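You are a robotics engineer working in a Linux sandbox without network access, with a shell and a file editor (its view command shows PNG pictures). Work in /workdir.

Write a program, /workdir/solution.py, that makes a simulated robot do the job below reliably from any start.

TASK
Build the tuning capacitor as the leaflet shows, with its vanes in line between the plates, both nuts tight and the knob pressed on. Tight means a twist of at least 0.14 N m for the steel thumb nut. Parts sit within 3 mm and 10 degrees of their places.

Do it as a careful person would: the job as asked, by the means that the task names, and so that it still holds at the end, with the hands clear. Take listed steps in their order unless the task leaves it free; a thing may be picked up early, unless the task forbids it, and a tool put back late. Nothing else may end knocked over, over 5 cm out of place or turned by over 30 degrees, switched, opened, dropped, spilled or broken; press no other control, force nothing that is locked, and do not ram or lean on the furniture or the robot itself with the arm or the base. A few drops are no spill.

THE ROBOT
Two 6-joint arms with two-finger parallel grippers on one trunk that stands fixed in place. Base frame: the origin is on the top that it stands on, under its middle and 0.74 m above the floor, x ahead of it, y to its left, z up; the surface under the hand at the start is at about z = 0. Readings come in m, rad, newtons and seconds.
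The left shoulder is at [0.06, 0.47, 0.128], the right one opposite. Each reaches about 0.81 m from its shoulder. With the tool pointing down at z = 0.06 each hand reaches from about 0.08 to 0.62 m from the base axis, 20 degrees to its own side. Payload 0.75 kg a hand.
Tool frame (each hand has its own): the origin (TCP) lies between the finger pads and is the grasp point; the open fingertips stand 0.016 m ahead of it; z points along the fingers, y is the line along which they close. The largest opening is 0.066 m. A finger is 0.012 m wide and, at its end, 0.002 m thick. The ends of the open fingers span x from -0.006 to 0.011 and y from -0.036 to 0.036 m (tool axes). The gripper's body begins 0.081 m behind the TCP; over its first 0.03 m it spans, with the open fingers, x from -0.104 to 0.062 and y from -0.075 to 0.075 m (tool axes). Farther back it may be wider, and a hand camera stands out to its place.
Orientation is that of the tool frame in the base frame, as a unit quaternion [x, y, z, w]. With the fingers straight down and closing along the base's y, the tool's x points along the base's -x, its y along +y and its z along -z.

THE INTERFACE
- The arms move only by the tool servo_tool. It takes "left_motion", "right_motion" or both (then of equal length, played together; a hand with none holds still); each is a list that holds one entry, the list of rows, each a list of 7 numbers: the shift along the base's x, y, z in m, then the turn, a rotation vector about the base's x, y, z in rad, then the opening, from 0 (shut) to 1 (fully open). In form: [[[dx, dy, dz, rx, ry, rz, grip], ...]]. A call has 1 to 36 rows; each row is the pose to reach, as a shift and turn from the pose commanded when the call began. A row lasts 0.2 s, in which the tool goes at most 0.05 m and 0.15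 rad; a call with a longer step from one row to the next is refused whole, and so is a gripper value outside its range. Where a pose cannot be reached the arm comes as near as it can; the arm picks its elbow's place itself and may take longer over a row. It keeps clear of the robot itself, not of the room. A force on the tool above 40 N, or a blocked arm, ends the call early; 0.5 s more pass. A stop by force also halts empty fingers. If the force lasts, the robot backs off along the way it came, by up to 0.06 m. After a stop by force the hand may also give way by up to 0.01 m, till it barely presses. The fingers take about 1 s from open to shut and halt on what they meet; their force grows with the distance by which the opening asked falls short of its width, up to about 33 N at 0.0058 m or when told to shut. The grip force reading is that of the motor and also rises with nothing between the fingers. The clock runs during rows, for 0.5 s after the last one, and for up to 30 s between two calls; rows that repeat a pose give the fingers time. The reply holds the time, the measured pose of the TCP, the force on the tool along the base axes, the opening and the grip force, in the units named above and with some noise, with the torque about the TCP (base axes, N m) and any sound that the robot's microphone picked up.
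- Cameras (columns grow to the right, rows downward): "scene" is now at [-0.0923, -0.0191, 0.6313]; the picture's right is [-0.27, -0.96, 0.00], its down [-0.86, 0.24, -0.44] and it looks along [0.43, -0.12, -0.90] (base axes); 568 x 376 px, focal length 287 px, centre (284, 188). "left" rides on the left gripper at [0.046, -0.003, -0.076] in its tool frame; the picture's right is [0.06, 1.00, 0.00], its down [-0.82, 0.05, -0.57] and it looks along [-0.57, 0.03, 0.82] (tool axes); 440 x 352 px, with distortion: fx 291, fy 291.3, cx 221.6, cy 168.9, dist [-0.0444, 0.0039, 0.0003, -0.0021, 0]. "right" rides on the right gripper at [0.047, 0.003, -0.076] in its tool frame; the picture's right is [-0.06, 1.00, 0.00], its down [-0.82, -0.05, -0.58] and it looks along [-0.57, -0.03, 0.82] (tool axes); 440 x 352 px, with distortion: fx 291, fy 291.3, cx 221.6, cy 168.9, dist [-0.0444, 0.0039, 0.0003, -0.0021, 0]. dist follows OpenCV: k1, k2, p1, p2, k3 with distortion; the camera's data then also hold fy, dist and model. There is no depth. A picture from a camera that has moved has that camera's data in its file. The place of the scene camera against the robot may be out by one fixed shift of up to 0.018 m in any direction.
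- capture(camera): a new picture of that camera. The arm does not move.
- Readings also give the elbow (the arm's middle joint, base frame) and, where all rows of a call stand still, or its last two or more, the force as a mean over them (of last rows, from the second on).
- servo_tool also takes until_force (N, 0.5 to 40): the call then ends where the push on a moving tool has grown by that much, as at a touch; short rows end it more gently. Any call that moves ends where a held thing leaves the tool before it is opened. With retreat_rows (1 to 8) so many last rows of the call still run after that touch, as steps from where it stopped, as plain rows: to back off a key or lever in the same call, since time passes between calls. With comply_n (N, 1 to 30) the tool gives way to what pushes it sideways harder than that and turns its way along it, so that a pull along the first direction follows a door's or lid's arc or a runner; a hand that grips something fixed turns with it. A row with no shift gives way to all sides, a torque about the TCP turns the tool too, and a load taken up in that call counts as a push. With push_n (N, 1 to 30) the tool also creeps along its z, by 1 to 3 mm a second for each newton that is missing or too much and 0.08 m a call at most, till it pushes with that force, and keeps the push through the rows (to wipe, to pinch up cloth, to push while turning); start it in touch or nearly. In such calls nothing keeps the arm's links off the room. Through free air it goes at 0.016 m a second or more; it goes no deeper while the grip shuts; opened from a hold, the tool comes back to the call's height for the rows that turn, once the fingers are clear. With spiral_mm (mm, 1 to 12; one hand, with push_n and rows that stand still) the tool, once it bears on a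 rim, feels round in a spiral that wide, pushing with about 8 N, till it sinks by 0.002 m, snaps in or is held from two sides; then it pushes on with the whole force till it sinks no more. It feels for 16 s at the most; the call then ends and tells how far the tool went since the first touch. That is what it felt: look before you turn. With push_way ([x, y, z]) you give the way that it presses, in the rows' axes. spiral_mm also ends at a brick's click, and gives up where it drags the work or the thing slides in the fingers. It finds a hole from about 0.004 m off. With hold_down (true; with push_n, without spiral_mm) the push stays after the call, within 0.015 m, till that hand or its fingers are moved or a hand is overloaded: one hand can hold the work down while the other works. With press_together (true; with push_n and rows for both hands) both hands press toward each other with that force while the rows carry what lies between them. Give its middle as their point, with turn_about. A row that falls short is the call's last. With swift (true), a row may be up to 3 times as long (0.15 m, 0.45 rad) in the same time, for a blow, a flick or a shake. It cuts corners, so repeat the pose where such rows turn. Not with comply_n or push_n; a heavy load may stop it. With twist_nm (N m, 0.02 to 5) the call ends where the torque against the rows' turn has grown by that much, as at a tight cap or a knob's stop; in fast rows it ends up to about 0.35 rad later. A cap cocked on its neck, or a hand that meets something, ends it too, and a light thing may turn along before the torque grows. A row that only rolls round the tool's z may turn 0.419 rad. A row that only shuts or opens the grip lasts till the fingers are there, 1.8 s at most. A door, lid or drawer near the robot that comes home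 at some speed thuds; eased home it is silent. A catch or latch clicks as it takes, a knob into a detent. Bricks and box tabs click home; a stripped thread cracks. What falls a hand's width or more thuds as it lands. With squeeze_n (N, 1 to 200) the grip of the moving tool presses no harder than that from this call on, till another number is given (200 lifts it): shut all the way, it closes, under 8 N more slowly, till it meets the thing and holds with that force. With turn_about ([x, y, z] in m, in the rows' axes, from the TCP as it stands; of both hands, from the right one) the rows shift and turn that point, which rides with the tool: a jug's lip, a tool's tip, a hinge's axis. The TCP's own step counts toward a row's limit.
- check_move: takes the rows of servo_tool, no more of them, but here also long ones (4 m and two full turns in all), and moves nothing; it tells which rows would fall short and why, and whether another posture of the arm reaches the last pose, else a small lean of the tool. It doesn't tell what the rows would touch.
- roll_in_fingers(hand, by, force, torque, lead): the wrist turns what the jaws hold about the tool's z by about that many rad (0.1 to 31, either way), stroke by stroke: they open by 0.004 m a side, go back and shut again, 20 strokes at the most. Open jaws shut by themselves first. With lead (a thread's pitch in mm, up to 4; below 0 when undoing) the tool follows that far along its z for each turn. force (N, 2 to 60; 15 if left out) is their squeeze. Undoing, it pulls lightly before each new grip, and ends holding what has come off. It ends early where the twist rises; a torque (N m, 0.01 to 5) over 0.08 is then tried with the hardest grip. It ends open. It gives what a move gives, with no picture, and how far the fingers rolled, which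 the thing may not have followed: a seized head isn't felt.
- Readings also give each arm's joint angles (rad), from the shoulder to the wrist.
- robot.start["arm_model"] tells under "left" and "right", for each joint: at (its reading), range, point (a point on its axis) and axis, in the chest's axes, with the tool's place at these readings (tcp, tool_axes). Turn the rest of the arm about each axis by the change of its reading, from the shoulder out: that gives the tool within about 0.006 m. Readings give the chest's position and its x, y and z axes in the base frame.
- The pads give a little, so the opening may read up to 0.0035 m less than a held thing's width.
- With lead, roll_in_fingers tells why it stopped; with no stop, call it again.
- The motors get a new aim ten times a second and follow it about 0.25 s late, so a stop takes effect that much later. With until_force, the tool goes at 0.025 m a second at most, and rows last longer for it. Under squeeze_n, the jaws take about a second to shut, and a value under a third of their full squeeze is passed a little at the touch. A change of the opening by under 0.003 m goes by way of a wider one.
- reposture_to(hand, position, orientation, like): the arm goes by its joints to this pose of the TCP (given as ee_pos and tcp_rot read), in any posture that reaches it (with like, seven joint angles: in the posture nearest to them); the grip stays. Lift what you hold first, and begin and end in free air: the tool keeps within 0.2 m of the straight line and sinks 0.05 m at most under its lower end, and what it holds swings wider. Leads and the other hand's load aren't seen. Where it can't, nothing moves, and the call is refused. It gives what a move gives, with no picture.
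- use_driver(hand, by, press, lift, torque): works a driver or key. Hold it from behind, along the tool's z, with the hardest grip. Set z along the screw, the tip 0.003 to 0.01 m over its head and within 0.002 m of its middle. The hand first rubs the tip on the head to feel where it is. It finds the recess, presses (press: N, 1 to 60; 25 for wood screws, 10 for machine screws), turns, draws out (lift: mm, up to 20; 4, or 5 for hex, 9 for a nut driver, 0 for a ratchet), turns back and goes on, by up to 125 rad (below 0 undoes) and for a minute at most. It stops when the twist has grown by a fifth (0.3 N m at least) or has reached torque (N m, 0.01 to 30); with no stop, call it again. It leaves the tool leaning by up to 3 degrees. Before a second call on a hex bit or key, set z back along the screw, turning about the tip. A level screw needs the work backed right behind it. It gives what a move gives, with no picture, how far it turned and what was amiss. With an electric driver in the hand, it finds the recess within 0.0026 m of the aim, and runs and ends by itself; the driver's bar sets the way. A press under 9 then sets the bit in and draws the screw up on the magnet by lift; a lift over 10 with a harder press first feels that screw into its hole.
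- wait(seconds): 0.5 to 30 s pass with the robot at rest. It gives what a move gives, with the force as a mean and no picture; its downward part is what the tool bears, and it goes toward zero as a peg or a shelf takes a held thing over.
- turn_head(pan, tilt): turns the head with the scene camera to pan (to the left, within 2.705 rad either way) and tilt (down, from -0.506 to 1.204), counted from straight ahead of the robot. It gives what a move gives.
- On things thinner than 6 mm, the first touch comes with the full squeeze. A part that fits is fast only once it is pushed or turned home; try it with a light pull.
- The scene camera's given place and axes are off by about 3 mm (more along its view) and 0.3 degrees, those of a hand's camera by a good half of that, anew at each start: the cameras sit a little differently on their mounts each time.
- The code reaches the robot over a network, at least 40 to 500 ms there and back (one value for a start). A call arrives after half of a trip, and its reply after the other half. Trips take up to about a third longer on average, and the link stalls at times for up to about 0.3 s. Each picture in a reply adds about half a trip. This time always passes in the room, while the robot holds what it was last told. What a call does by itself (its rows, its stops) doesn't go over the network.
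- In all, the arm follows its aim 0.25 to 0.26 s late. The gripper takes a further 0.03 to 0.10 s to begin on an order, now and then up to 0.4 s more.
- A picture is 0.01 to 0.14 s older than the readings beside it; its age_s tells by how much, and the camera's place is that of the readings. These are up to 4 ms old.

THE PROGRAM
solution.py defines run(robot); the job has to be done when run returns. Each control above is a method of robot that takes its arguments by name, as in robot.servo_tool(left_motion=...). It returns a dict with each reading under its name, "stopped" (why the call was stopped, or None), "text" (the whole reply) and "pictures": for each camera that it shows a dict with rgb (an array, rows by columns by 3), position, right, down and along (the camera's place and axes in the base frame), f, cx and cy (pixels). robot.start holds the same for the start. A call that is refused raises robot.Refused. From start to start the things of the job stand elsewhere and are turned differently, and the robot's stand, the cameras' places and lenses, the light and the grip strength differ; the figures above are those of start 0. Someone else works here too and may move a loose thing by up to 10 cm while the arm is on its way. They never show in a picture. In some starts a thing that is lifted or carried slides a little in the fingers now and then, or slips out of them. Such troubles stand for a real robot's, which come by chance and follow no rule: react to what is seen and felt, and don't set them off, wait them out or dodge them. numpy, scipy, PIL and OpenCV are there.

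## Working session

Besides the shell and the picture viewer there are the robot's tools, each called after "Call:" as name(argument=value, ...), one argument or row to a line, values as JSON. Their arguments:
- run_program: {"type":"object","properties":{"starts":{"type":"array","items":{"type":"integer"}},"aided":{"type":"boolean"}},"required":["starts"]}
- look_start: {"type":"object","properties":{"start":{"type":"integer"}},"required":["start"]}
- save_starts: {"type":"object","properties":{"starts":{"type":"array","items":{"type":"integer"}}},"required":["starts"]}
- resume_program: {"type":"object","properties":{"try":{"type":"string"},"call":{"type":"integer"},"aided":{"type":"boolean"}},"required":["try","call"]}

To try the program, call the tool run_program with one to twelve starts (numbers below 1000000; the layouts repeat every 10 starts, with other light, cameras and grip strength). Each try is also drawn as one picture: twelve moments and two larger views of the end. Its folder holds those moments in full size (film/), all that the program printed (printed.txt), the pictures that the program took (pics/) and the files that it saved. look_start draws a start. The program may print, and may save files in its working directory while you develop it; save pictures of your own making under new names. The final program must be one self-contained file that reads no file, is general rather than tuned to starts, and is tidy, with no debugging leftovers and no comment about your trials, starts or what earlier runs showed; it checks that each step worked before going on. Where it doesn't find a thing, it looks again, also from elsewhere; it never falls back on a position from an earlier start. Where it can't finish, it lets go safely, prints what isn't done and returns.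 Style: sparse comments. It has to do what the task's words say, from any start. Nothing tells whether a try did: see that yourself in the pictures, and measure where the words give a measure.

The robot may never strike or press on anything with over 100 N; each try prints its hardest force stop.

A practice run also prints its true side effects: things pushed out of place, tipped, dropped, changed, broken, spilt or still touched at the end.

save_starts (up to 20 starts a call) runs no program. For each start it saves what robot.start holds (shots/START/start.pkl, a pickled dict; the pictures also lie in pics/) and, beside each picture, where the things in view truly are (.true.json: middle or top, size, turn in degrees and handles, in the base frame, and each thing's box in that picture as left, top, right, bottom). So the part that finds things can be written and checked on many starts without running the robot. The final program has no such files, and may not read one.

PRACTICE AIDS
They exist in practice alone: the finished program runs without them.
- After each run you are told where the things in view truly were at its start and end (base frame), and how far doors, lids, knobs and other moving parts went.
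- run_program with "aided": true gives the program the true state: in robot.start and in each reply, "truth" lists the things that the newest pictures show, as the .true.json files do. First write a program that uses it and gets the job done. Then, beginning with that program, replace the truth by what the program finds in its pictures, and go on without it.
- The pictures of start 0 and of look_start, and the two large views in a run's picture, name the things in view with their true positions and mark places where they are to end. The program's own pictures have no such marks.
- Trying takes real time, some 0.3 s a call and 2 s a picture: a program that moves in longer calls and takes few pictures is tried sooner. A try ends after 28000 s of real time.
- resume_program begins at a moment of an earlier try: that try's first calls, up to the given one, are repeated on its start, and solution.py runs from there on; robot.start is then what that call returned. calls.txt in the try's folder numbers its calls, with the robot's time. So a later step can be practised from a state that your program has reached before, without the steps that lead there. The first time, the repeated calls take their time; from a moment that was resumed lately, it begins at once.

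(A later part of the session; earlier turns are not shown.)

Call:
run_program(
  starts=[20,21,22,23,24,25,26,27,28,29],
  aided=true,
)

```text
start 20: the program ran to its end; ended at 590 s after 215 calls; force stops 0; side effects: none; picture: runs/019_start20/film.png
truly, at the start (base frame, m): square shaft middle [0.329, -0.192, 0.068], turned -90.0 degrees; fixed plate middle [0.099, 0.144, 0.02], turned -90.0 degrees; brass sleeve middle [0.373, -0.145, 0.016], turned 88.0 degrees; brass sleeve middle [0.197, -0.206, 0.016], turned 6.0 degrees; fixed plate middle [0.179, 0.144, 0.02], turned -90.0 degrees; brass sleeve middle [0.238, 0.047, 0.016], turned -110.0 degrees; brass sleeve middle [0.04, -0.229, 0.007], turned -177.0 degrees; fixed plate middle [0.259, 0.144, 0.02], turned -90.0 degrees; brass sleeve middle [0.291, 0.027, 0.016], turned 149.0 degrees; brass sleeve middle [0.131, -0.217, 0.016], turned -119.0 degrees; fixed plate middle [0.339, 0.144, 0.02], turned -90.0 degrees; brass sleeve middle [0.23, -0.394, 0.007], turned -46.0 degrees; brass sleeve middle [-0.002, -0.282, 0.007], turned -113.0 degrees; copper vane middle [0.109, -0.302, 0.017], turned -90.0 degrees; copper vane middle [0.197, -0.302, 0.017], turned -90.0 degrees; copper vane middle [0.285, -0.302, 0.017], turned -90.0 degrees
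truly, at the end (base frame, m): square shaft middle [0.174, 0.054, 0.016], turned -88.0 degrees; fixed plate middle [0.099, 0.144, 0.02], turned -90.0 degrees; brass sleeve middle [0.373, -0.145, 0.016], turned 88.0 degrees; brass sleeve middle [0.197, -0.206, 0.016], turned 6.0 degrees; fixed plate middle [0.179, 0.144, 0.02], turned -90.0 degrees; brass sleeve middle [0.238, 0.047, 0.016], turned -110.0 degrees; brass sleeve middle [0.04, -0.229, 0.007], turned -177.0 degrees; fixed plate middle [0.259, 0.144, 0.02], turned -90.0 degrees; brass sleeve middle [0.291, 0.027, 0.016], turned 149.0 degrees; brass sleeve middle [0.131, -0.217, 0.016], turned -119.0 degrees; fixed plate middle [0.339, 0.146, 0.02], turned -89.0 degrees; brass sleeve middle [0.23, -0.394, 0.007], turned -46.0 degrees; brass sleeve middle [-0.002, -0.282, 0.007], turned -113.0 degrees; copper vane middle [0.109, -0.302, 0.017], turned -90.0 degrees; copper vane middle [0.197, -0.302, 0.017], turned -90.0 degrees; copper vane middle [0.285, -0.302, 0.017], turned -90.0 degrees
tuck: dev: too many seeks
[215 568s] scene v61 
[215 568s] survey v61 plate(96,139,25,1.00) plate(175,139,24,1.00) plate(255,139,23,1.00) plate(334,141,22,1.00) end plate(335,-67,19,1.00) vane(93,-305,9,1.00) vane(181,-305,9,1.00) vane(269,-305,9,1.00) knob(99,-122,9,0.96) sleeve(376,-149,9,0.90) sleeve(295,22,9,0.90) sleeve(232,-397,0,0.90) sleeve(242,43,9,0.90) sleeve(201,-209,9,0.90) sleeve(134,-221,9,0.90) sleeve(43,-231,0,0.90) sleeve(1,-284,0,0.90) nut(99,-57,8,1.00) nut(99,2,8,1.00) lying shaft(169,56,9,0.54) lying shaft(188,51,9,0.88)
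[215 568s] truth shaft(174,54,16|-88,93) plate(99,144,20|-90,0) sleeve(373,-145,16|88,0) sleeve(197,-206,16|6,0) plate(179,144,20|-90,0) sleeve(238,47,16|-110,0) sleeve(40,-229,7|-177,0) plate(259,144,20|-90,0) sleeve(291,27,16|149,0) sleeve(131,-217,16|-119,0) plate(339,146,20|-89,0) sleeve(230,-394,7|-46,0) sleeve(-2,-282,7|-113,0) vane(109,-302,17|-90,0) vane(197,-302,17|-90,0) vane(285,-302,17|-90,0)
real 1008.5263876914978 cpu 205.225216953
------------------------------------------------------------------------------------------------------------------------------------------------------------------------------------------------------------------------------------------------------------------------------------------------------------------------------------------------------------------------------------------------------------------------------------------------------------------------------------------------------------------------------------------------------------------------------------------------------------------------------------------------------------------------------------------------------------------------------------------------------------------------------------------------------------------------------------------------------------------------------------------------------------------------------------------------------------------------------------------------------------------------------------------------------------------------------------------------------------------------------------------------------------------------------------------------------------------------------------------------------------------------------------------------------------------------------------------------------------------------------------------------------------------------------------------------------------------------------------------------------------------------------------------------------------

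start 21: the program ran to its end; ended at 455 s after 161 calls; force stops 0; side effects: none; picture: runs/019_start21/film.png
truly, at the start (base frame, m): square shaft middle [0.329, -0.192, 0.068], turned -90.0 degrees; fixed plate middle [0.099, 0.144, 0.02], turned -90.0 degrees; brass sleeve middle [0.305, -0.232, 0.016], turned -112.0 degrees; brass sleeve middle [0.244, -0.384, 0.007], turned 177.0 degrees; fixed plate middle [0.179, 0.144, 0.02], turned -90.0 degrees; brass sleeve middle [0.039, -0.293, 0.007], turned 155.0 degrees; brass sleeve middle [0.103, -0.233, 0.016], turned 119.0 degrees; fixed plate middle [0.259, 0.144, 0.02], turned -90.0 degrees; brass sleeve middle [0.121, -0.196, 0.016], turned -170.0 degrees; brass sleeve middle [0.07, -0.19, 0.016], turned -59.0 degrees; fixed plate middle [0.339, 0.144, 0.02], turned -90.0 degrees; brass sleeve middle [0.394, -0.326, 0.006], turned -83.0 degrees; brass sleeve middle [0.36, -0.163, 0.016], turned 39.0 degrees; copper vane middle [0.109, -0.302, 0.017], turned -90.0 degrees; copper vane middle [0.197, -0.302, 0.017], turned -90.0 degrees; copper vane middle [0.285, -0.302, 0.017], turned -90.0 degrees
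truly, at the end (base frame, m): square shaft middle [0.23, -0.217, 0.016], turned -110.0 degrees; fixed plate middle [0.099, 0.144, 0.02], turned -90.0 degrees; brass sleeve middle [0.305, -0.232, 0.016], turned -112.0 degrees; brass sleeve middle [0.244, -0.384, 0.007], turned 177.0 degrees; fixed plate middle [0.179, 0.144, 0.02], turned -90.0 degrees; brass sleeve middle [0.039, -0.293, 0.007], turned 155.0 degrees; brass sleeve middle [0.103, -0.233, 0.016], turned 119.0 degrees; fixed plate middle [0.259, 0.144, 0.02], turned -90.0 degrees; brass sleeve middle [0.121, -0.196, 0.016], turned -170.0 degrees; brass sleeve middle [0.07, -0.19, 0.016], turned -59.0 degrees; fixed plate middle [0.339, 0.144, 0.02], turned -90.0 degrees; brass sleeve middle [0.394, -0.326, 0.006], turned -83.0 degrees; brass sleeve middle [0.36, -0.163, 0.016], turned 39.0 degrees; copper vane middle [0.109, -0.302, 0.017], turned -90.0 degrees; copper vane middle [0.197, -0.302, 0.017], turned -90.0 degrees; copper vane middle [0.285, -0.302, 0.017], turned -90.0 degrees
^^^^^
<run_path>.Stuck: dev: too many seeks
[161 428s] scene v48 
[161 428s] survey v48 plate(97,141,25,1.00) plate(177,141,24,1.00) plate(257,141,23,1.00) plate(339,142,19,1.00) end plate(335,-63,19,0.98) vane(96,-303,9,1.00) vane(184,-303,9,1.00) vane(271,-303,9,1.00) knob(101,-120,9,0.99) sleeve(397,-327,0,0.90) sleeve(366,-165,9,0.90) sleeve(311,-233,9,0.90) sleeve(249,-384,0,0.90) sleeve(127,-198,9,0.90) sleeve(109,-234,9,0.90) sleeve(75,-191,9,0.90) sleeve(45,-295,0,0.90) nut(101,-55,8,1.00) nut(101,4,8,1.00) nut(423,-480,0,0.85)
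[161 428s] truth shaft(230,-217,16|-110,93) plate(99,144,20|-90,0) sleeve(305,-232,16|-112,0) sleeve(244,-384,7|177,0) plate(179,144,20|-90,0) sleeve(39,-293,7|155,0) sleeve(103,-233,16|119,0) plate(259,144,20|-90,0) sleeve(121,-196,16|-170,0) sleeve(70,-190,16|-59,0) plate(339,144,20|-90,0) sleeve(394,-326,6|-83,90) sleeve(360,-163,16|39,0) vane(109,-302,17|-90,0) vane(197,-302,17|-90,0) vane(285,-302,17|-90,0)
real 956.7864458560944 cpu 270.397711503
------------------------------------------------------------------------------------------------------------------------------------------------------------------------------------------------------------------------------------------------------------------------------------------------------------------------------------------------------------------------------------------------------------------------------------------------------------------------------------------------------------------------------------------------------------------------------------------------------------------------------------------------------------------------------------------------------------------------------------------------------------------------------------------------------------------------------------------------------------------------------------------------------------------------------------------------------------------------------------------------------------------------------------------------------------------------------------------------------------------------------------------------------------------------------------------------------------------------------------------------------------------------------------------------------------------------------------------------------------------------------------------------------------------------------------------------------------------------------------------------------------------------------------------------------------

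start 22: the program ran to its end; ended at 308 s after 109 calls; force stops 0; side effects: none; picture: runs/019_start22/film.png
truly, at the start (base frame, m): square shaft middle [0.329, -0.192, 0.068], turned -90.0 degrees; fixed plate middle [0.099, 0.144, 0.02], turned -90.0 degrees; brass sleeve middle [0.045, -0.208, 0.007], turned -85.0 degrees; brass sleeve middle [0.025, -0.252, 0.007], turned 171.0 degrees; fixed plate middle [0.179, 0.144, 0.02], turned -90.0 degrees; brass sleeve middle [-0.018, -0.205, 0.007], turned -175.0 degrees; brass sleeve middle [0.045, -0.287, 0.007], turned 61.0 degrees; fixed plate middle [0.259, 0.144, 0.02], turned -90.0 degrees; brass sleeve middle [0.087, -0.167, 0.016], turned -137.0 degrees; brass sleeve middle [0.293, 0.028, 0.016], turned -16.0 degrees; fixed plate middle [0.339, 0.144, 0.02], turned -90.0 degrees; brass sleeve middle [-0.037, -0.294, 0.007], turned 71.0 degrees; brass sleeve middle [0.351, -0.331, 0.016], turned 120.0 degrees; copper vane middle [0.109, -0.302, 0.017], turned -90.0 degrees; copper vane middle [0.197, -0.302, 0.017], turned -90.0 degrees; copper vane middle [0.285, -0.302, 0.017], turned -90.0 degrees
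truly, at the end (base frame, m): square shaft middle [0.41, -0.253, 0.007], turned -2.0 degrees; fixed plate middle [0.099, 0.144, 0.02], turned -90.0 degrees; brass sleeve middle [0.045, -0.208, 0.007], turned -85.0 degrees; brass sleeve middle [0.025, -0.252, 0.007], turned 171.0 degrees; fixed plate middle [0.179, 0.144, 0.02], turned -90.0 degrees; brass sleeve middle [-0.018, -0.205, 0.007], turned -175.0 degrees; brass sleeve middle [0.045, -0.287, 0.007], turned 61.0 degrees; fixed plate middle [0.259, 0.144, 0.02], turned -90.0 degrees; brass sleeve middle [0.087, -0.167, 0.016], turned -137.0 degrees; brass sleeve middle [0.293, 0.028, 0.016], turned -16.0 degrees; fixed plate middle [0.339, 0.144, 0.02], turned -90.0 degrees; brass sleeve middle [-0.037, -0.294, 0.007], turned 71.0 degrees; brass sleeve middle [0.351, -0.331, 0.016], turned 120.0 degrees; copper vane middle [0.109, -0.302, 0.017], turned -90.0 degrees; copper vane middle [0.197, -0.302, 0.017], turned -90.0 degrees; copper vane middle [0.285, -0.302, 0.017], turned -90.0 degrees
^^^^^^^^^^^^^^^^^^^^^^^
<run_path>.Stuck: dev: too many seeks
[109 281s] scene v34 
[109 281s] survey v34 plate(98,138,26,1.00) plate(257,137,23,1.00) plate(178,138,24,1.00) plate(337,137,22,1.00) end plate(336,-69,19,1.00) vane(93,-306,9,1.00) vane(181,-306,9,1.00) vane(268,-307,9,1.00) knob(100,-123,8,0.98) sleeve(354,-337,9,0.90) sleeve(299,22,9,0.90) sleeve(91,-171,9,0.90) sleeve(48,-291,0,0.90) sleeve(48,-212,0,0.90) sleeve(28,-256,0,0.90) sleeve(-14,-208,0,0.90) sleeve(-34,-297,0,0.90) nut(95,-46,8,1.00) nut(100,2,8,1.00) nut(460,-511,0,0.85)
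[109 281s] truth shaft(410,-253,7|-2,93) plate(99,144,20|-90,0) sleeve(45,-208,7|-85,0) sleeve(25,-252,7|171,0) plate(179,144,20|-90,0) sleeve(-18,-205,7|-175,0) sleeve(45,-287,7|61,0) plate(259,144,20|-90,0) sleeve(87,-167,16|-137,0) sleeve(293,28,16|-16,0) plate(339,144,20|-90,0) sleeve(-37,-294,7|71,0) vane(109,-302,17|-90,0) vane(197,-302,17|-90,0) vane(285,-302,17|-90,0) plate(322,-64,22|-90,0)
real 725.2696335315704 cpu 183.675344244
------------------------------------------------------------------------------------------------------------------------------------------------------------------------------------------------------------------------------------------------------------------------------------------------------------------------------------------------------------------------------------------------------------------------------------------------------------------------------------------------------------------------------------------------------------------------------------------------------------------------------------------------------------------------------------------------------------------------------------------------------------------------------------------------------------------------------------------------------------------------------------------------------------------------------------------------------------------------------------------------------------------------------------------------------------------------------------------------------------------------------------------------------------------------------------------------------------------------------------------------------------------------------------------------------------------------------------------------------------------------------------------------------------------------------------------------------------------------------------------------------------------------------------------------------------

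start 23: the program ran to its end; ended at 303 s after 107 calls; force stops 0; side effects: none; picture: runs/019_start23/film.png
truly, at the start (base frame, m): square shaft middle [0.329, -0.192, 0.068], turned -90.0 degrees; fixed plate middle [0.099, 0.144, 0.02], turned -90.0 degrees; fixed plate middle [0.179, 0.144, 0.02], turned -90.0 degrees; brass sleeve middle [0.372, -0.155, 0.016], turned 138.0 degrees; fixed plate middle [0.259, 0.144, 0.02], turned -90.0 degrees; fixed plate middle [0.339, 0.144, 0.02], turned -90.0 degrees; brass sleeve middle [0.378, -0.249, 0.016], turned 103.0 degrees; copper vane middle [0.109, -0.302, 0.017], turned -90.0 degrees; copper vane middle [0.197, -0.302, 0.017], turned -90.0 degrees; copper vane middle [0.285, -0.302, 0.017], turned -90.0 degrees; white end plate middle [0.322, -0.064, 0.022], turned -90.0 degrees; steel thumb nut middle [0.104, -0.006, 0.016], turned 177.0 degrees; steel thumb nut middle [0.095, -0.054, 0.016], turned -90.0 degrees; tuning knob middle [0.095, -0.119, 0.021], turned -90.0 degrees; orange t-shirt middle [0.278, 0.398, 0.051], its own corners (two of the hem, then the upper outer ends) [[0.279, 0.484, 0.001], [0.25, 0.446, 0.002], [0.187, 0.32, 0.001], [0.207, 0.464, 0.001]], the middle of its top edge [0.241, 0.344, 0.077], 11% lying open; green t-shirt middle [0.329, -0.518, 0.042], its own corners (two of the hem, then the upper outer ends) [[0.293, -0.397, 0.002], [0.195, -0.551, 0.011], [0.266, -0.576, 0.011], [0.343, -0.464, 0.001]], the middle of its top edge [0.277, -0.623, 0.008], 12% lying open
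truly, at the end (base frame, m): square shaft middle [0.379, -0.165, 0.013], turned 92.0 degrees; fixed plate middle [0.099, 0.144, 0.02], turned -90.0 degrees; brass sleeve middle [0.171, 0.042, 0.016], turned -89.0 degrees; brass sleeve middle [0.237, -0.384, 0.007], turned -133.0 degrees; fixed plate middle [0.179, 0.144, 0.02], turned -90.0 degrees; brass sleeve middle [0.372, -0.151, 0.016], turned 139.0 degrees; fixed plate middle [0.259, 0.144, 0.02], turned -90.0 degrees; brass sleeve middle [0.325, -0.221, 0.016], turned -3.0 degrees; brass sleeve middle [0.108, -0.211, 0.016], turned -135.0 degrees; fixed plate middle [0.339, 0.144, 0.02], turned -90.0 degrees; brass sleeve middle [0.016, -0.182, 0.007], turned -66.0 degrees; brass sleeve middle [0.378, -0.249, 0.016], turned 103.0 degrees; copper vane middle [0.109, -0.302, 0.017], turned -90.0 degrees; copper vane middle [0.197, -0.302, 0.017], turned -90.0 degrees; copper vane middle [0.285, -0.302, 0.017], turned -90.0 degrees; white end plate middle [0.322, -0.064, 0.022], turned -90.0 degrees
^^^^^^^^^^^^^^^^^
<run_path>.Stuck: dev: too many seeks
[107 275s] scene v33 
[107 275s] survey v33 plate(96,142,24,1.00) plate(255,142,23,1.00) plate(175,142,24,1.00) plate(335,141,21,1.00) end plate(334,-65,19,1.00) vane(93,-301,9,1.00) vane(180,-302,9,1.00) vane(268,-302,9,1.00) knob(99,-119,8,1.00) sleeve(379,-250,9,0.90) sleeve(374,-153,9,0.90) sleeve(327,-224,9,0.90) sleeve(238,-383,0,0.90) sleeve(176,40,9,0.90) sleeve(109,-211,9,0.90) sleeve(19,-181,0,0.90) sleeve(-26,100,0,0.90) nut(108,-6,8,1.00) nut(98,-53,8,1.00) nut(458,-503,0,0.85)
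[107 275s] truth shaft(379,-165,13|92,100) plate(99,144,20|-90,0) sleeve(171,42,16|-89,0) sleeve(237,-384,7|-133,0) plate(179,144,20|-90,0) plate(259,144,20|-90,0) sleeve(325,-221,16|-3,0) sleeve(108,-211,16|-135,0) plate(339,144,20|-90,0) sleeve(16,-182,7|-66,0) sleeve(378,-249,16|103,0) vane(109,-302,17|-90,0) vane(197,-302,17|-90,0) vane(285,-302,17|-90,0) plate(322,-64,22|-90,0) nut(104,-6,16|177,0)
real 739.1184523105621 cpu 184.670404486
------------------------------------------------------------------------------------------------------------------------------------------------------------------------------------------------------------------------------------------------------------------------------------------------------------------------------------------------------------------------------------------------------------------------------------------------------------------------------------------------------------------------------------------------------------------------------------------------------------------------------------------------------------------------------------------------------------------------------------------------------------------------------------------------------------------------------------------------------------------------------------------------------------------------------------------------------------------------------------------------------------------------------------------------------------------------------------------------------------------------------------------------------------------------------------------------------------------------------------------------------------------------------------------------------------------------------------------------------------------------------------------------------------------------------------------------------------------------------------------------------------------------------------------------------------

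start 24: the program ran to its end; ended at 211 s after 98 calls; force stops 0; side effects: none; picture: runs/019_start24/film.png
truly, at the start (base frame, m): square shaft middle [0.329, -0.192, 0.068], turned -90.0 degrees; fixed plate middle [0.099, 0.144, 0.02], turned -90.0 degrees; brass sleeve middle [0.187, -0.439, 0.007], turned -146.0 degrees; brass sleeve middle [0.049, -0.219, 0.007], turned -91.0 degrees; fixed plate middle [0.179, 0.144, 0.02], turned -90.0 degrees; brass sleeve middle [0.341, -0.255, 0.016], turned -33.0 degrees; brass sleeve middle [0.357, -0.341, 0.016], turned 109.0 degrees; fixed plate middle [0.259, 0.144, 0.02], turned -90.0 degrees; brass sleeve middle [0.396, -0.307, 0.007], turned 150.0 degrees; brass sleeve middle [0.028, -0.304, 0.007], turned 96.0 degrees; fixed plate middle [0.339, 0.144, 0.02], turned -90.0 degrees; brass sleeve middle [-0.02, -0.124, 0.007], turned -61.0 degrees; brass sleeve middle [0.04, -0.247, 0.007], turned 174.0 degrees; copper vane middle [0.109, -0.302, 0.017], turned -90.0 degrees; copper vane middle [0.197, -0.302, 0.017], turned -90.0 degrees; copper vane middle [0.285, -0.302, 0.017], turned -90.0 degrees
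truly, at the end (base frame, m): square shaft middle [0.174, -0.064, 0.074], turned 89.0 degrees; fixed plate middle [0.099, 0.144, 0.02], turned -90.0 degrees; brass sleeve middle [0.187, -0.439, 0.007], turned -146.0 degrees; brass sleeve middle [0.049, -0.219, 0.007], turned -91.0 degrees; fixed plate middle [0.179, 0.144, 0.02], turned -90.0 degrees; brass sleeve middle [0.341, -0.255, 0.016], turned -33.0 degrees; brass sleeve middle [0.357, -0.341, 0.016], turned 109.0 degrees; fixed plate middle [0.259, 0.144, 0.02], turned -90.0 degrees; brass sleeve middle [0.396, -0.307, 0.007], turned 150.0 degrees; brass sleeve middle [0.028, -0.304, 0.007], turned 96.0 degrees; fixed plate middle [0.339, 0.144, 0.02], turned -90.0 degrees; brass sleeve middle [-0.02, -0.124, 0.007], turned -61.0 degrees; brass sleeve middle [0.04, -0.247, 0.007], turned 174.0 degrees; copper vane middle [0.109, -0.302, 0.017], turned -90.0 degrees; copper vane middle [0.197, -0.302, 0.017], turned -90.0 degrees; copper vane middle [0.285, -0.302, 0.017], turned -90.0 degrees
 205s]   INSPECT v30 0.90 n108 [-0.11 -0.04  0.2   1.36 15.58 -7.88]
PLAN DONE
[98 210s] scene v31 
[98 210s] survey v31 plate(87,144,24,1.00) plate(166,143,25,1.00) plate(245,143,23,1.00) plate(325,143,22,1.00) end plate(325,-63,19,1.00) vane(84,-300,8,1.00) vane(172,-300,8,1.00) vane(259,-300,8,1.00) knob(90,-117,9,1.00) sleeve(388,-305,0,0.90) sleeve(350,-339,9,0.90) sleeve(334,-253,9,0.90) sleeve(180,-436,0,0.90) sleeve(44,-216,0,0.90) sleeve(34,-245,0,0.90) sleeve(22,-302,0,0.90) sleeve(-23,-124,0,0.90) nut(88,-39,8,1.00) nut(104,17,8,1.00)
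[98 210s] truth shaft(174,-64,74|89,0) plate(99,144,20|-90,0) sleeve(187,-439,7|-146,0) sleeve(49,-219,7|-91,90) plate(179,144,20|-90,0) sleeve(341,-255,16|-33,0) sleeve(357,-341,16|109,0) plate(259,144,20|-90,0) sleeve(396,-307,7|150,0) sleeve(28,-304,7|96,0) plate(339,144,20|-90,0) sleeve(-20,-124,7|-61,0) sleeve(40,-247,7|174,0) vane(109,-302,17|-90,0) vane(197,-302,17|-90,0) vane(285,-302,17|-90,0)
real 501.99566888809204 cpu 93.191186395
------------------------------------------------------------------------------------------------------------------------------------------------------------------------------------------------------------------------------------------------------------------------------------------------------------------------------------------------------------------------------------------------------------------------------------------------------------------------------------------------------------------------------------------------------------------------------------------------------------------------------------------------------------------------------------------------------------------------------------------------------------------------------------------------------------------------------------------------------------------------------------------------------------------------------------------------------------------------------------------------------------------------------------------------------------------------------------------------------------------------------------------------------------------------------------------------------------------------------------------------------------------------------------------------------------------------------------------------------------------------------------------------------------------------------------------------------------------------------------------------------------------------------------------------------------

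start 25: the program ran to its end; ended at 276 s after 104 calls; force stops 0; side effects: none; picture: runs/019_start25/film.png
truly, at the start (base frame, m): square shaft middle [0.329, -0.192, 0.068], turned -90.0 degrees; fixed plate middle [0.099, 0.144, 0.02], turned -90.0 degrees; fixed plate middle [0.179, 0.144, 0.02], turned -90.0 degrees; brass sleeve middle [0.388, -0.327, 0.007], turned 171.0 degrees; fixed plate middle [0.259, 0.144, 0.02], turned -90.0 degrees; brass sleeve middle [0.294, -0.218, 0.016], turned 42.0 degrees; fixed plate middle [0.339, 0.144, 0.02], turned -90.0 degrees; brass sleeve middle [0.302, -0.154, 0.016], turned -25.0 degrees; copper vane middle [0.109, -0.302, 0.017], turned -90.0 degrees; copper vane middle [0.197, -0.302, 0.017], turned -90.0 degrees; copper vane middle [0.285, -0.302, 0.017], turned -90.0 degrees; white end plate middle [0.322, -0.064, 0.022], turned -90.0 degrees; steel thumb nut middle [0.095, 0.006, 0.016], turned -90.0 degrees; steel thumb nut middle [0.095, -0.054, 0.016], turned -90.0 degrees; tuning knob middle [0.103, -0.127, 0.021], turned 84.0 degrees; orange t-shirt middle [0.278, 0.398, 0.051], its own corners (two of the hem, then the upper outer ends) [[0.279, 0.484, 0.001], [0.25, 0.446, 0.002], [0.187, 0.32, 0.001], [0.207, 0.464, 0.001]], the middle of its top edge [0.241, 0.344, 0.077], 11% lying open
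truly, at the end (base frame, m): square shaft middle [0.334, -0.138, 0.016], turned -111.0 degrees; fixed plate middle [0.099, 0.144, 0.02], turned -90.0 degrees; brass sleeve middle [-0.002, -0.295, 0.007], turned 46.0 degrees; fixed plate middle [0.179, 0.144, 0.02], turned -90.0 degrees; brass sleeve middle [0.388, -0.327, 0.007], turned 171.0 degrees; fixed plate middle [0.259, 0.144, 0.02], turned -90.0 degrees; brass sleeve middle [0.294, -0.218, 0.016], turned 42.0 degrees; fixed plate middle [0.339, 0.144, 0.02], turned -90.0 degrees; brass sleeve middle [0.302, -0.154, 0.016], turned -25.0 degrees; brass sleeve middle [0.137, -0.182, 0.016], turned 133.0 degrees; copper vane middle [0.109, -0.302, 0.017], turned -90.0 degrees; copper vane middle [0.197, -0.302, 0.017], turned -90.0 degrees; copper vane middle [0.285, -0.302, 0.017], turned -90.0 degrees; white end plate middle [0.323, -0.063, 0.022], turned -89.0 degrees; steel thumb nut middle [0.095, 0.006, 0.016], turned -90.0 degrees; steel thumb nut middle [0.095, -0.054, 0.016], turned -90.0 degrees
too many seeks
[104 276s] scene v34 
[104 276s] survey v34 plate(93,146,24,1.00) plate(172,146,25,1.00) plate(252,146,25,1.00) plate(332,147,23,1.00) plate(340,-58,21,0.86) end plate(336,-58,19,0.95) vane(95,-299,8,1.00) vane(270,-298,9,1.00) vane(183,-298,9,0.99) knob(107,-124,9,0.96) sleeve(393,-323,0,0.90) sleeve(307,-148,9,0.90) sleeve(299,-213,9,0.90) sleeve(143,-179,9,0.90) sleeve(45,-269,0,0.90) sleeve(44,-235,0,0.90) sleeve(2,-291,0,0.90) sleeve(0,-89,0,0.90) nut(98,-51,8,1.00) nut(98,9,8,1.00) nut(442,-486,0,0.86) lying shaft(333,-131,15,0.78)
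[104 276s] truth shaft(334,-138,16|-111,93) plate(99,144,20|-90,0) sleeve(-2,-295,7|46,0) plate(179,144,20|-90,0) sleeve(388,-327,7|171,0) plate(259,144,20|-90,0) sleeve(294,-218,16|42,0) plate(339,144,20|-90,0) sleeve(302,-154,16|-25,0) sleeve(137,-182,16|133,0) vane(109,-302,17|-90,0) vane(197,-302,17|-90,0) vane(285,-302,17|-90,0) plate(323,-63,22|-89,0) nut(95,6,16|-90,0) nut(95,-54,16|-90,0)
real 716.329087972641 cpu 160.572525369
------------------------------------------------------------------------------------------------------------------------------------------------------------------------------------------------------------------------------------------------------------------------------------------------------------------------------------------------------------------------------------------------------------------------------------------------------------------------------------------------------------------------------------------------------------------------------------------------------------------------------------------------------------------------------------------------------------------------------------------------------------------------------------------------------------------------------------------------------------------------------------------------------------------------------------------------------------------------------------------------------------------------------------------------------------------------------------------------------------------------------------------------------------------------------------------------------------------------------------------------------------------------------------------------------------------------------------------------------------------------------------------------------------------------------------------------------------------------------------------------------------------------------------------------------------

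start 26: the program ran to its end; ended at 307 s after 110 calls; force stops 0; side effects: none; picture: runs/019_start26/film.png
truly, at the start (base frame, m): square shaft middle [0.329, -0.192, 0.068], turned -90.0 degrees; fixed plate middle [0.099, 0.144, 0.02], turned -90.0 degrees; brass sleeve middle [0.362, -0.167, 0.016], turned -97.0 degrees; brass sleeve middle [0.155, -0.195, 0.016], turned 67.0 degrees; fixed plate middle [0.179, 0.144, 0.02], turned -90.0 degrees; brass sleeve middle [0.4, -0.239, 0.007], turned -94.0 degrees; brass sleeve middle [0.277, -0.216, 0.016], turned 79.0 degrees; fixed plate middle [0.259, 0.144, 0.02], turned -90.0 degrees; brass sleeve middle [0.376, -0.321, 0.016], turned 87.0 degrees; brass sleeve middle [0.339, -0.315, 0.016], turned -54.0 degrees; fixed plate middle [0.339, 0.144, 0.02], turned -90.0 degrees; brass sleeve middle [0.094, 0.044, 0.016], turned -151.0 degrees; brass sleeve middle [0.047, -0.142, 0.007], turned 101.0 degrees; copper vane middle [0.109, -0.302, 0.017], turned -90.0 degrees; copper vane middle [0.197, -0.302, 0.017], turned -90.0 degrees; copper vane middle [0.285, -0.302, 0.017], turned -90.0 degrees
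truly, at the end (base frame, m): square shaft middle [0.384, -0.11, 0.013], turned -27.0 degrees; fixed plate middle [0.099, 0.144, 0.02], turned -90.0 degrees; brass sleeve middle [0.362, -0.167, 0.016], turned -97.0 degrees; brass sleeve middle [0.155, -0.195, 0.016], turned 67.0 degrees; fixed plate middle [0.179, 0.144, 0.02], turned -90.0 degrees; brass sleeve middle [0.4, -0.239, 0.007], turned -94.0 degrees; brass sleeve middle [0.277, -0.216, 0.016], turned 79.0 degrees; fixed plate middle [0.259, 0.144, 0.02], turned -90.0 degrees; brass sleeve middle [0.376, -0.321, 0.016], turned 87.0 degrees; brass sleeve middle [0.339, -0.315, 0.016], turned -54.0 degrees; fixed plate middle [0.339, 0.144, 0.02], turned -90.0 degrees; brass sleeve middle [0.094, 0.044, 0.016], turned -151.0 degrees; brass sleeve middle [0.047, -0.142, 0.007], turned 101.0 degrees; copper vane middle [0.109, -0.302, 0.017], turned -90.0 degrees; copper vane middle [0.197, -0.302, 0.017], turned -90.0 degrees; copper vane middle [0.285, -0.302, 0.017], turned -90.0 degrees
       ^^^^^^^^^^^^^^^^^^^^^^^^^^^^^^^^^^
<run_path>.Stuck: dev: too many seeks
[110 282s] scene v34 
[110 282s] survey v34 plate(96,143,23,1.00) plate(254,142,23,1.00) plate(175,143,23,1.00) plate(335,142,21,1.00) end plate(335,-63,19,1.00) vane(95,-301,9,1.00) vane(183,-301,9,1.00) vane(270,-301,9,1.00) knob(100,-118,8,0.99) sleeve(404,-238,0,0.90) sleeve(380,-322,9,0.90) sleeve(366,-166,9,0.90) sleeve(343,-314,9,0.90) sleeve(281,-216,9,0.90) sleeve(159,-194,9,0.90) sleeve(99,44,9,0.90) sleeve(52,-141,0,0.90) nut(100,-53,8,1.00) nut(99,6,8,1.00)
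[110 282s] truth shaft(384,-110,13|-27,100) plate(99,144,20|-90,0) sleeve(155,-195,16|67,0) plate(179,144,20|-90,0) sleeve(400,-239,7|-94,90) sleeve(277,-216,16|79,0) plate(259,144,20|-90,0) sleeve(339,-315,16|-54,0) plate(339,144,20|-90,0) sleeve(94,44,16|-151,0) sleeve(47,-142,7|101,0) vane(109,-302,17|-90,0) vane(197,-302,17|-90,0) vane(285,-302,17|-90,0) plate(322,-64,22|-90,0) nut(95,6,16|-90,0)
real 741.3908655643463 cpu 179.663849753
------------------------------------------------------------------------------------------------------------------------------------------------------------------------------------------------------------------------------------------------------------------------------------------------------------------------------------------------------------------------------------------------------------------------------------------------------------------------------------------------------------------------------------------------------------------------------------------------------------------------------------------------------------------------------------------------------------------------------------------------------------------------------------------------------------------------------------------------------------------------------------------------------------------------------------------------------------------------------------------------------------------------------------------------------------------------------------------------------------------------------------------------------------------------------------------------------------------------------------------------------------------------------------------------------------------------------------------------------------------------------------------------------------------------------------------------------------------------------------------------------------------------------------------------------------

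start 27: the program ran to its end; ended at 229 s after 118 calls; force stops 0; side effects: none; picture: runs/019_start27/film.png
truly, at the start (base frame, m): square shaft middle [0.329, -0.192, 0.068], turned -90.0 degrees; fixed plate middle [0.099, 0.144, 0.02], turned -90.0 degrees; brass sleeve middle [0.314, 0.026, 0.016], turned 162.0 degrees; fixed plate middle [0.179, 0.144, 0.02], turned -90.0 degrees; brass sleeve middle [0.396, -0.036, 0.006], turned -79.0 degrees; brass sleeve middle [0.237, -0.196, 0.016], turned 99.0 degrees; fixed plate middle [0.259, 0.144, 0.02], turned -90.0 degrees; brass sleeve middle [0.274, -0.173, 0.016], turned -30.0 degrees; brass sleeve middle [0.231, -0.443, 0.007], turned 78.0 degrees; fixed plate middle [0.339, 0.144, 0.02], turned -90.0 degrees; brass sleeve middle [0.336, -0.281, 0.016], turned -21.0 degrees; copper vane middle [0.109, -0.302, 0.017], turned -90.0 degrees; copper vane middle [0.197, -0.302, 0.017], turned -90.0 degrees; copper vane middle [0.285, -0.302, 0.017], turned -90.0 degrees; white end plate middle [0.322, -0.064, 0.022], turned -90.0 degrees; steel thumb nut middle [0.105, 0.013, 0.016], turned 157.0 degrees
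truly, at the end (base frame, m): square shaft middle [0.174, -0.064, 0.074], turned 93.0 degrees; fixed plate middle [0.099, 0.144, 0.02], turned -90.0 degrees; brass sleeve middle [0.314, 0.026, 0.016], turned 162.0 degrees; brass sleeve middle [0.125, -0.233, 0.016], turned -96.0 degrees; fixed plate middle [0.179, 0.144, 0.02], turned -90.0 degrees; brass sleeve middle [0.396, -0.036, 0.006], turned -79.0 degrees; brass sleeve middle [0.237, -0.196, 0.016], turned 99.0 degrees; fixed plate middle [0.259, 0.144, 0.02], turned -90.0 degrees; brass sleeve middle [0.274, -0.173, 0.016], turned -30.0 degrees; brass sleeve middle [0.231, -0.443, 0.007], turned 78.0 degrees; fixed plate middle [0.339, 0.144, 0.02], turned -90.0 degrees; brass sleeve middle [0.336, -0.281, 0.016], turned -21.0 degrees; brass sleeve middle [0.042, -0.101, 0.007], turned -45.0 degrees; copper vane middle [0.109, -0.302, 0.017], turned -90.0 degrees; copper vane middle [0.197, -0.302, 0.017], turned -90.0 degrees; copper vane middle [0.282, -0.302, 0.017], turned -95.0 degrees
n108 [-0.15  0.03 -0.16  1.97 16.06 32.32]
PLAN DONE
[118 229s] scene v37 
[118 229s] survey v37 plate(94,143,25,1.00) plate(173,142,24,1.00) plate(253,142,24,1.00) plate(336,143,19,1.00) plate(-132,-328,11,0.85) end plate(334,-64,19,1.00) vane(91,-301,8,1.00) vane(179,-302,8,1.00) vane(264,-301,9,0.96) knob(97,-118,9,0.94) sleeve(398,-38,0,0.90) sleeve(338,-283,9,0.90) sleeve(318,25,9,0.90) sleeve(277,-174,9,0.90) sleeve(232,-445,0,0.90) sleeve(239,-196,9,0.90) sleeve(127,-232,9,0.90) sleeve(46,-100,0,0.90) nut(97,-53,8,1.00) nut(108,14,8,1.00)
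[118 229s] truth shaft(174,-64,74|93,0) plate(99,144,20|-90,0) sleeve(314,26,16|162,0) sleeve(125,-233,16|-96,0) plate(179,144,20|-90,0) sleeve(396,-36,6|-79,90) sleeve(237,-196,16|99,0) plate(259,144,20|-90,0) sleeve(274,-173,16|-30,0) sleeve(231,-443,7|78,0) plate(339,144,20|-90,0) sleeve(336,-281,16|-21,0) sleeve(42,-101,7|-45,0) vane(109,-302,17|-90,0) vane(197,-302,17|-90,0) vane(282,-302,17|-95,0)
real 525.3368899822235 cpu 97.280172237
------------------------------------------------------------------------------------------------------------------------------------------------------------------------------------------------------------------------------------------------------------------------------------------------------------------------------------------------------------------------------------------------------------------------------------------------------------------------------------------------------------------------------------------------------------------------------------------------------------------------------------------------------------------------------------------------------------------------------------------------------------------------------------------------------------------------------------------------------------------------------------------------------------------------------------------------------------------------------------------------------------------------------------------------------------------------------------------------------------------------------------------------------------------------------------------------------------------------------------------------------------------------------------------------------------------------------------------------------------------------------------------------------------------------------------------------------------------------------------------------------------------------------------------------------------

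start 28: the program ran to its end; ended at 229 s after 90 calls; force stops 0; side effects: none; picture: runs/019_start28/film.png
truly, at the start (base frame, m): square shaft middle [0.329, -0.192, 0.068], turned -90.0 degrees; fixed plate middle [0.099, 0.144, 0.02], turned -90.0 degrees; brass sleeve middle [0.126, 0.055, 0.016], turned 69.0 degrees; brass sleeve middle [0.177, 0.046, 0.016], turned -122.0 degrees; fixed plate middle [0.179, 0.144, 0.02], turned -90.0 degrees; brass sleeve middle [-0.007, -0.076, 0.007], turned 8.0 degrees; fixed plate middle [0.259, 0.144, 0.02], turned -90.0 degrees; brass sleeve middle [0.307, 0.05, 0.016], turned -170.0 degrees; brass sleeve middle [0.319, -0.226, 0.016], turned -85.0 degrees; fixed plate middle [0.339, 0.144, 0.02], turned -90.0 degrees; brass sleeve middle [-0.008, -0.286, 0.007], turned -94.0 degrees; brass sleeve middle [0.133, -0.172, 0.016], turned 40.0 degrees; copper vane middle [0.11, -0.28, 0.017], turned -3.0 degrees; copper vane middle [0.197, -0.302, 0.017], turned -90.0 degrees; copper vane middle [0.285, -0.302, 0.017], turned -90.0 degrees; white end plate middle [0.322, -0.064, 0.022], turned -90.0 degrees
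truly, at the end (base frame, m): square shaft middle [0.393, -0.227, 0.007], turned 177.0 degrees; fixed plate middle [0.099, 0.144, 0.02], turned -90.0 degrees; brass sleeve middle [0.126, 0.055, 0.016], turned 69.0 degrees; brass sleeve middle [0.177, 0.046, 0.016], turned -122.0 degrees; fixed plate middle [0.179, 0.144, 0.02], turned -90.0 degrees; brass sleeve middle [0.275, 0.048, 0.016], turned -3.0 degrees; fixed plate middle [0.259, 0.144, 0.02], turned -90.0 degrees; brass sleeve middle [0.307, 0.05, 0.016], turned -170.0 degrees; brass sleeve middle [0.319, -0.226, 0.016], turned -85.0 degrees; fixed plate middle [0.339, 0.144, 0.02], turned -90.0 degrees; brass sleeve middle [-0.008, -0.286, 0.007], turned -94.0 degrees; brass sleeve middle [0.133, -0.172, 0.016], turned 40.0 degrees; copper vane middle [0.11, -0.28, 0.017], turned -3.0 degrees; copper vane middle [0.197, -0.302, 0.017], turned -90.0 degrees; copper vane middle [0.285, -0.302, 0.017], turned -90.0 degrees; white end plate middle [0.322, -0.064, 0.022], turned -90.0 degrees
^^^^^^^^^^^^^^^^^^^^^^^^
<run_path>.Stuck: dev: too many seeks
[90 229s] scene v30 
[90 229s] survey v30 plate(91,144,24,1.00) plate(171,145,23,1.00) plate(251,145,22,1.00) plate(330,145,22,1.00) end plate(331,-61,19,1.00) vane(110,-296,8,1.00) vane(179,-299,9,1.00) vane(267,-298,9,1.00) knob(96,-118,8,0.99) sleeve(319,-222,9,0.90) sleeve(308,52,9,0.90) sleeve(276,50,9,0.90) sleeve(177,47,9,0.90) sleeve(134,-170,9,0.90) sleeve(126,56,9,0.90) sleeve(-6,-285,0,0.90) sleeve(-6,-76,0,0.90) nut(95,-52,8,1.00) nut(95,7,8,1.00) lying shaft(409,-175,0,0.55)
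[90 229s] truth shaft(393,-227,7|177,93) plate(99,144,20|-90,0) sleeve(126,55,16|69,0) sleeve(177,46,16|-122,0) plate(179,144,20|-90,0) sleeve(275,48,16|-3,0) plate(259,144,20|-90,0) sleeve(307,50,16|-170,0) sleeve(319,-226,16|-85,0) plate(339,144,20|-90,0) sleeve(-8,-286,7|-94,0) sleeve(133,-172,16|40,0) vane(110,-280,17|-3,0) vane(197,-302,17|-90,0) vane(285,-302,17|-90,0) plate(322,-64,22|-90,0)
real 586.0973124504089 cpu 129.306371486
------------------------------------------------------------------------------------------------------------------------------------------------------------------------------------------------------------------------------------------------------------------------------------------------------------------------------------------------------------------------------------------------------------------------------------------------------------------------------------------------------------------------------------------------------------------------------------------------------------------------------------------------------------------------------------------------------------------------------------------------------------------------------------------------------------------------------------------------------------------------------------------------------------------------------------------------------------------------------------------------------------------------------------------------------------------------------------------------------------------------------------------------------------------------------------------------------------------------------------------------------------------------------------------------------------------------------------------------------------------------------------------------------------------------------------------------------------------------------------------------------------------------------------------------------------

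start 29: the program ran to its end; ended at 216 s after 101 calls; force stops 0; side effects: none; picture: runs/019_start29/film.png
truly, at the start (base frame, m): square shaft middle [0.329, -0.192, 0.068], turned -90.0 degrees; fixed plate middle [0.099, 0.144, 0.02], turned -90.0 degrees; brass sleeve middle [0.232, -0.201, 0.016], turned 24.0 degrees; brass sleeve middle [0.041, -0.137, 0.007], turned -159.0 degrees; fixed plate middle [0.179, 0.144, 0.02], turned -90.0 degrees; brass sleeve middle [0.371, -0.263, 0.016], turned 44.0 degrees; brass sleeve middle [0.303, -0.234, 0.016], turned -127.0 degrees; fixed plate middle [0.259, 0.144, 0.02], turned -90.0 degrees; brass sleeve middle [0.04, -0.242, 0.007], turned -166.0 degrees; fixed plate middle [0.339, 0.144, 0.02], turned -90.0 degrees; brass sleeve middle [0.044, -0.18, 0.007], turned 82.0 degrees; brass sleeve middle [0.367, -0.313, 0.016], turned -113.0 degrees; copper vane middle [0.109, -0.302, 0.017], turned -90.0 degrees; copper vane middle [0.197, -0.302, 0.017], turned -90.0 degrees; copper vane middle [0.285, -0.302, 0.017], turned -90.0 degrees; white end plate middle [0.322, -0.064, 0.022], turned -90.0 degrees
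truly, at the end (base frame, m): square shaft middle [0.174, -0.064, 0.074], turned 89.0 degrees; fixed plate middle [0.099, 0.144, 0.02], turned -90.0 degrees; brass sleeve middle [0.232, -0.201, 0.016], turned 24.0 degrees; brass sleeve middle [0.041, -0.137, 0.007], turned -159.0 degrees; fixed plate middle [0.179, 0.144, 0.02], turned -90.0 degrees; brass sleeve middle [0.371, -0.263, 0.016], turned 45.0 degrees; brass sleeve middle [0.303, -0.234, 0.016], turned -127.0 degrees; fixed plate middle [0.259, 0.144, 0.02], turned -90.0 degrees; brass sleeve middle [0.04, -0.242, 0.007], turned -166.0 degrees; brass sleeve middle [-0.028, -0.111, 0.007], turned -7.0 degrees; fixed plate middle [0.339, 0.144, 0.02], turned -90.0 degrees; brass sleeve middle [0.044, -0.18, 0.007], turned 82.0 degrees; brass sleeve middle [0.367, -0.313, 0.016], turned -113.0 degrees; copper vane middle [0.109, -0.302, 0.017], turned -90.0 degrees; copper vane middle [0.197, -0.302, 0.017], turned -90.0 degrees; copper vane middle [0.285, -0.302, 0.017], turned -90.0 degrees
211s]   INSPECT v30 0.92 n108 [-0.03  0.18 -0.1  14.56 -2.58  5.62]
PLAN DONE
[101 216s] scene v31 
[101 216s] survey v31 plate(85,143,24,1.00) plate(164,143,25,1.00) plate(244,143,23,1.00) plate(327,144,19,1.00) end plate(325,-63,19,1.00) vane(84,-301,9,1.00) vane(172,-301,9,1.00) vane(260,-301,9,0.99) knob(89,-118,8,0.99) sleeve(365,-262,9,0.90) sleeve(361,-313,9,0.90) sleeve(297,-233,9,0.90) sleeve(227,-200,9,0.90) sleeve(34,-241,0,0.90) sleeve(38,-178,0,0.90) sleeve(35,-136,0,0.90) sleeve(-32,-111,0,0.90) nut(89,-53,8,1.00) nut(89,7,8,1.00)
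[101 216s] truth shaft(174,-64,74|89,0) plate(99,144,20|-90,0) sleeve(232,-201,16|24,0) sleeve(41,-137,7|-159,0) plate(179,144,20|-90,0) sleeve(371,-263,16|45,0) sleeve(303,-234,16|-127,0) plate(259,144,20|-90,0) sleeve(40,-242,7|-166,0) sleeve(-28,-111,7|-7,0) plate(339,144,20|-90,0) sleeve(44,-180,7|82,0) sleeve(367,-313,16|-113,0) vane(109,-302,17|-90,0) vane(197,-302,17|-90,0) vane(285,-302,17|-90,0)
real 460.0446960926056 cpu 90.954383464
------------------------------------------------------------------------------------------------------------------------------------------------------------------------------------------------------------------------------------------------------------------------------------------------------------------------------------------------------------------------------------------------------------------------------------------------------------------------------------------------------------------------------------------------------------------------------------------------------------------------------------------------------------------------------------------------------------------------------------------------------------------------------------------------------------------------------------------------------------------------------------------------------------------------------------------------------------------------------------------------------------------------------------------------------------------------------------------------------------------------------------------------------------------------------------------------------------------------------------------------------------------------------------------------------------------------------------------------------------------------------------------------------------------------------------------------------------------------------------------------------------------------------------------------------------
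```

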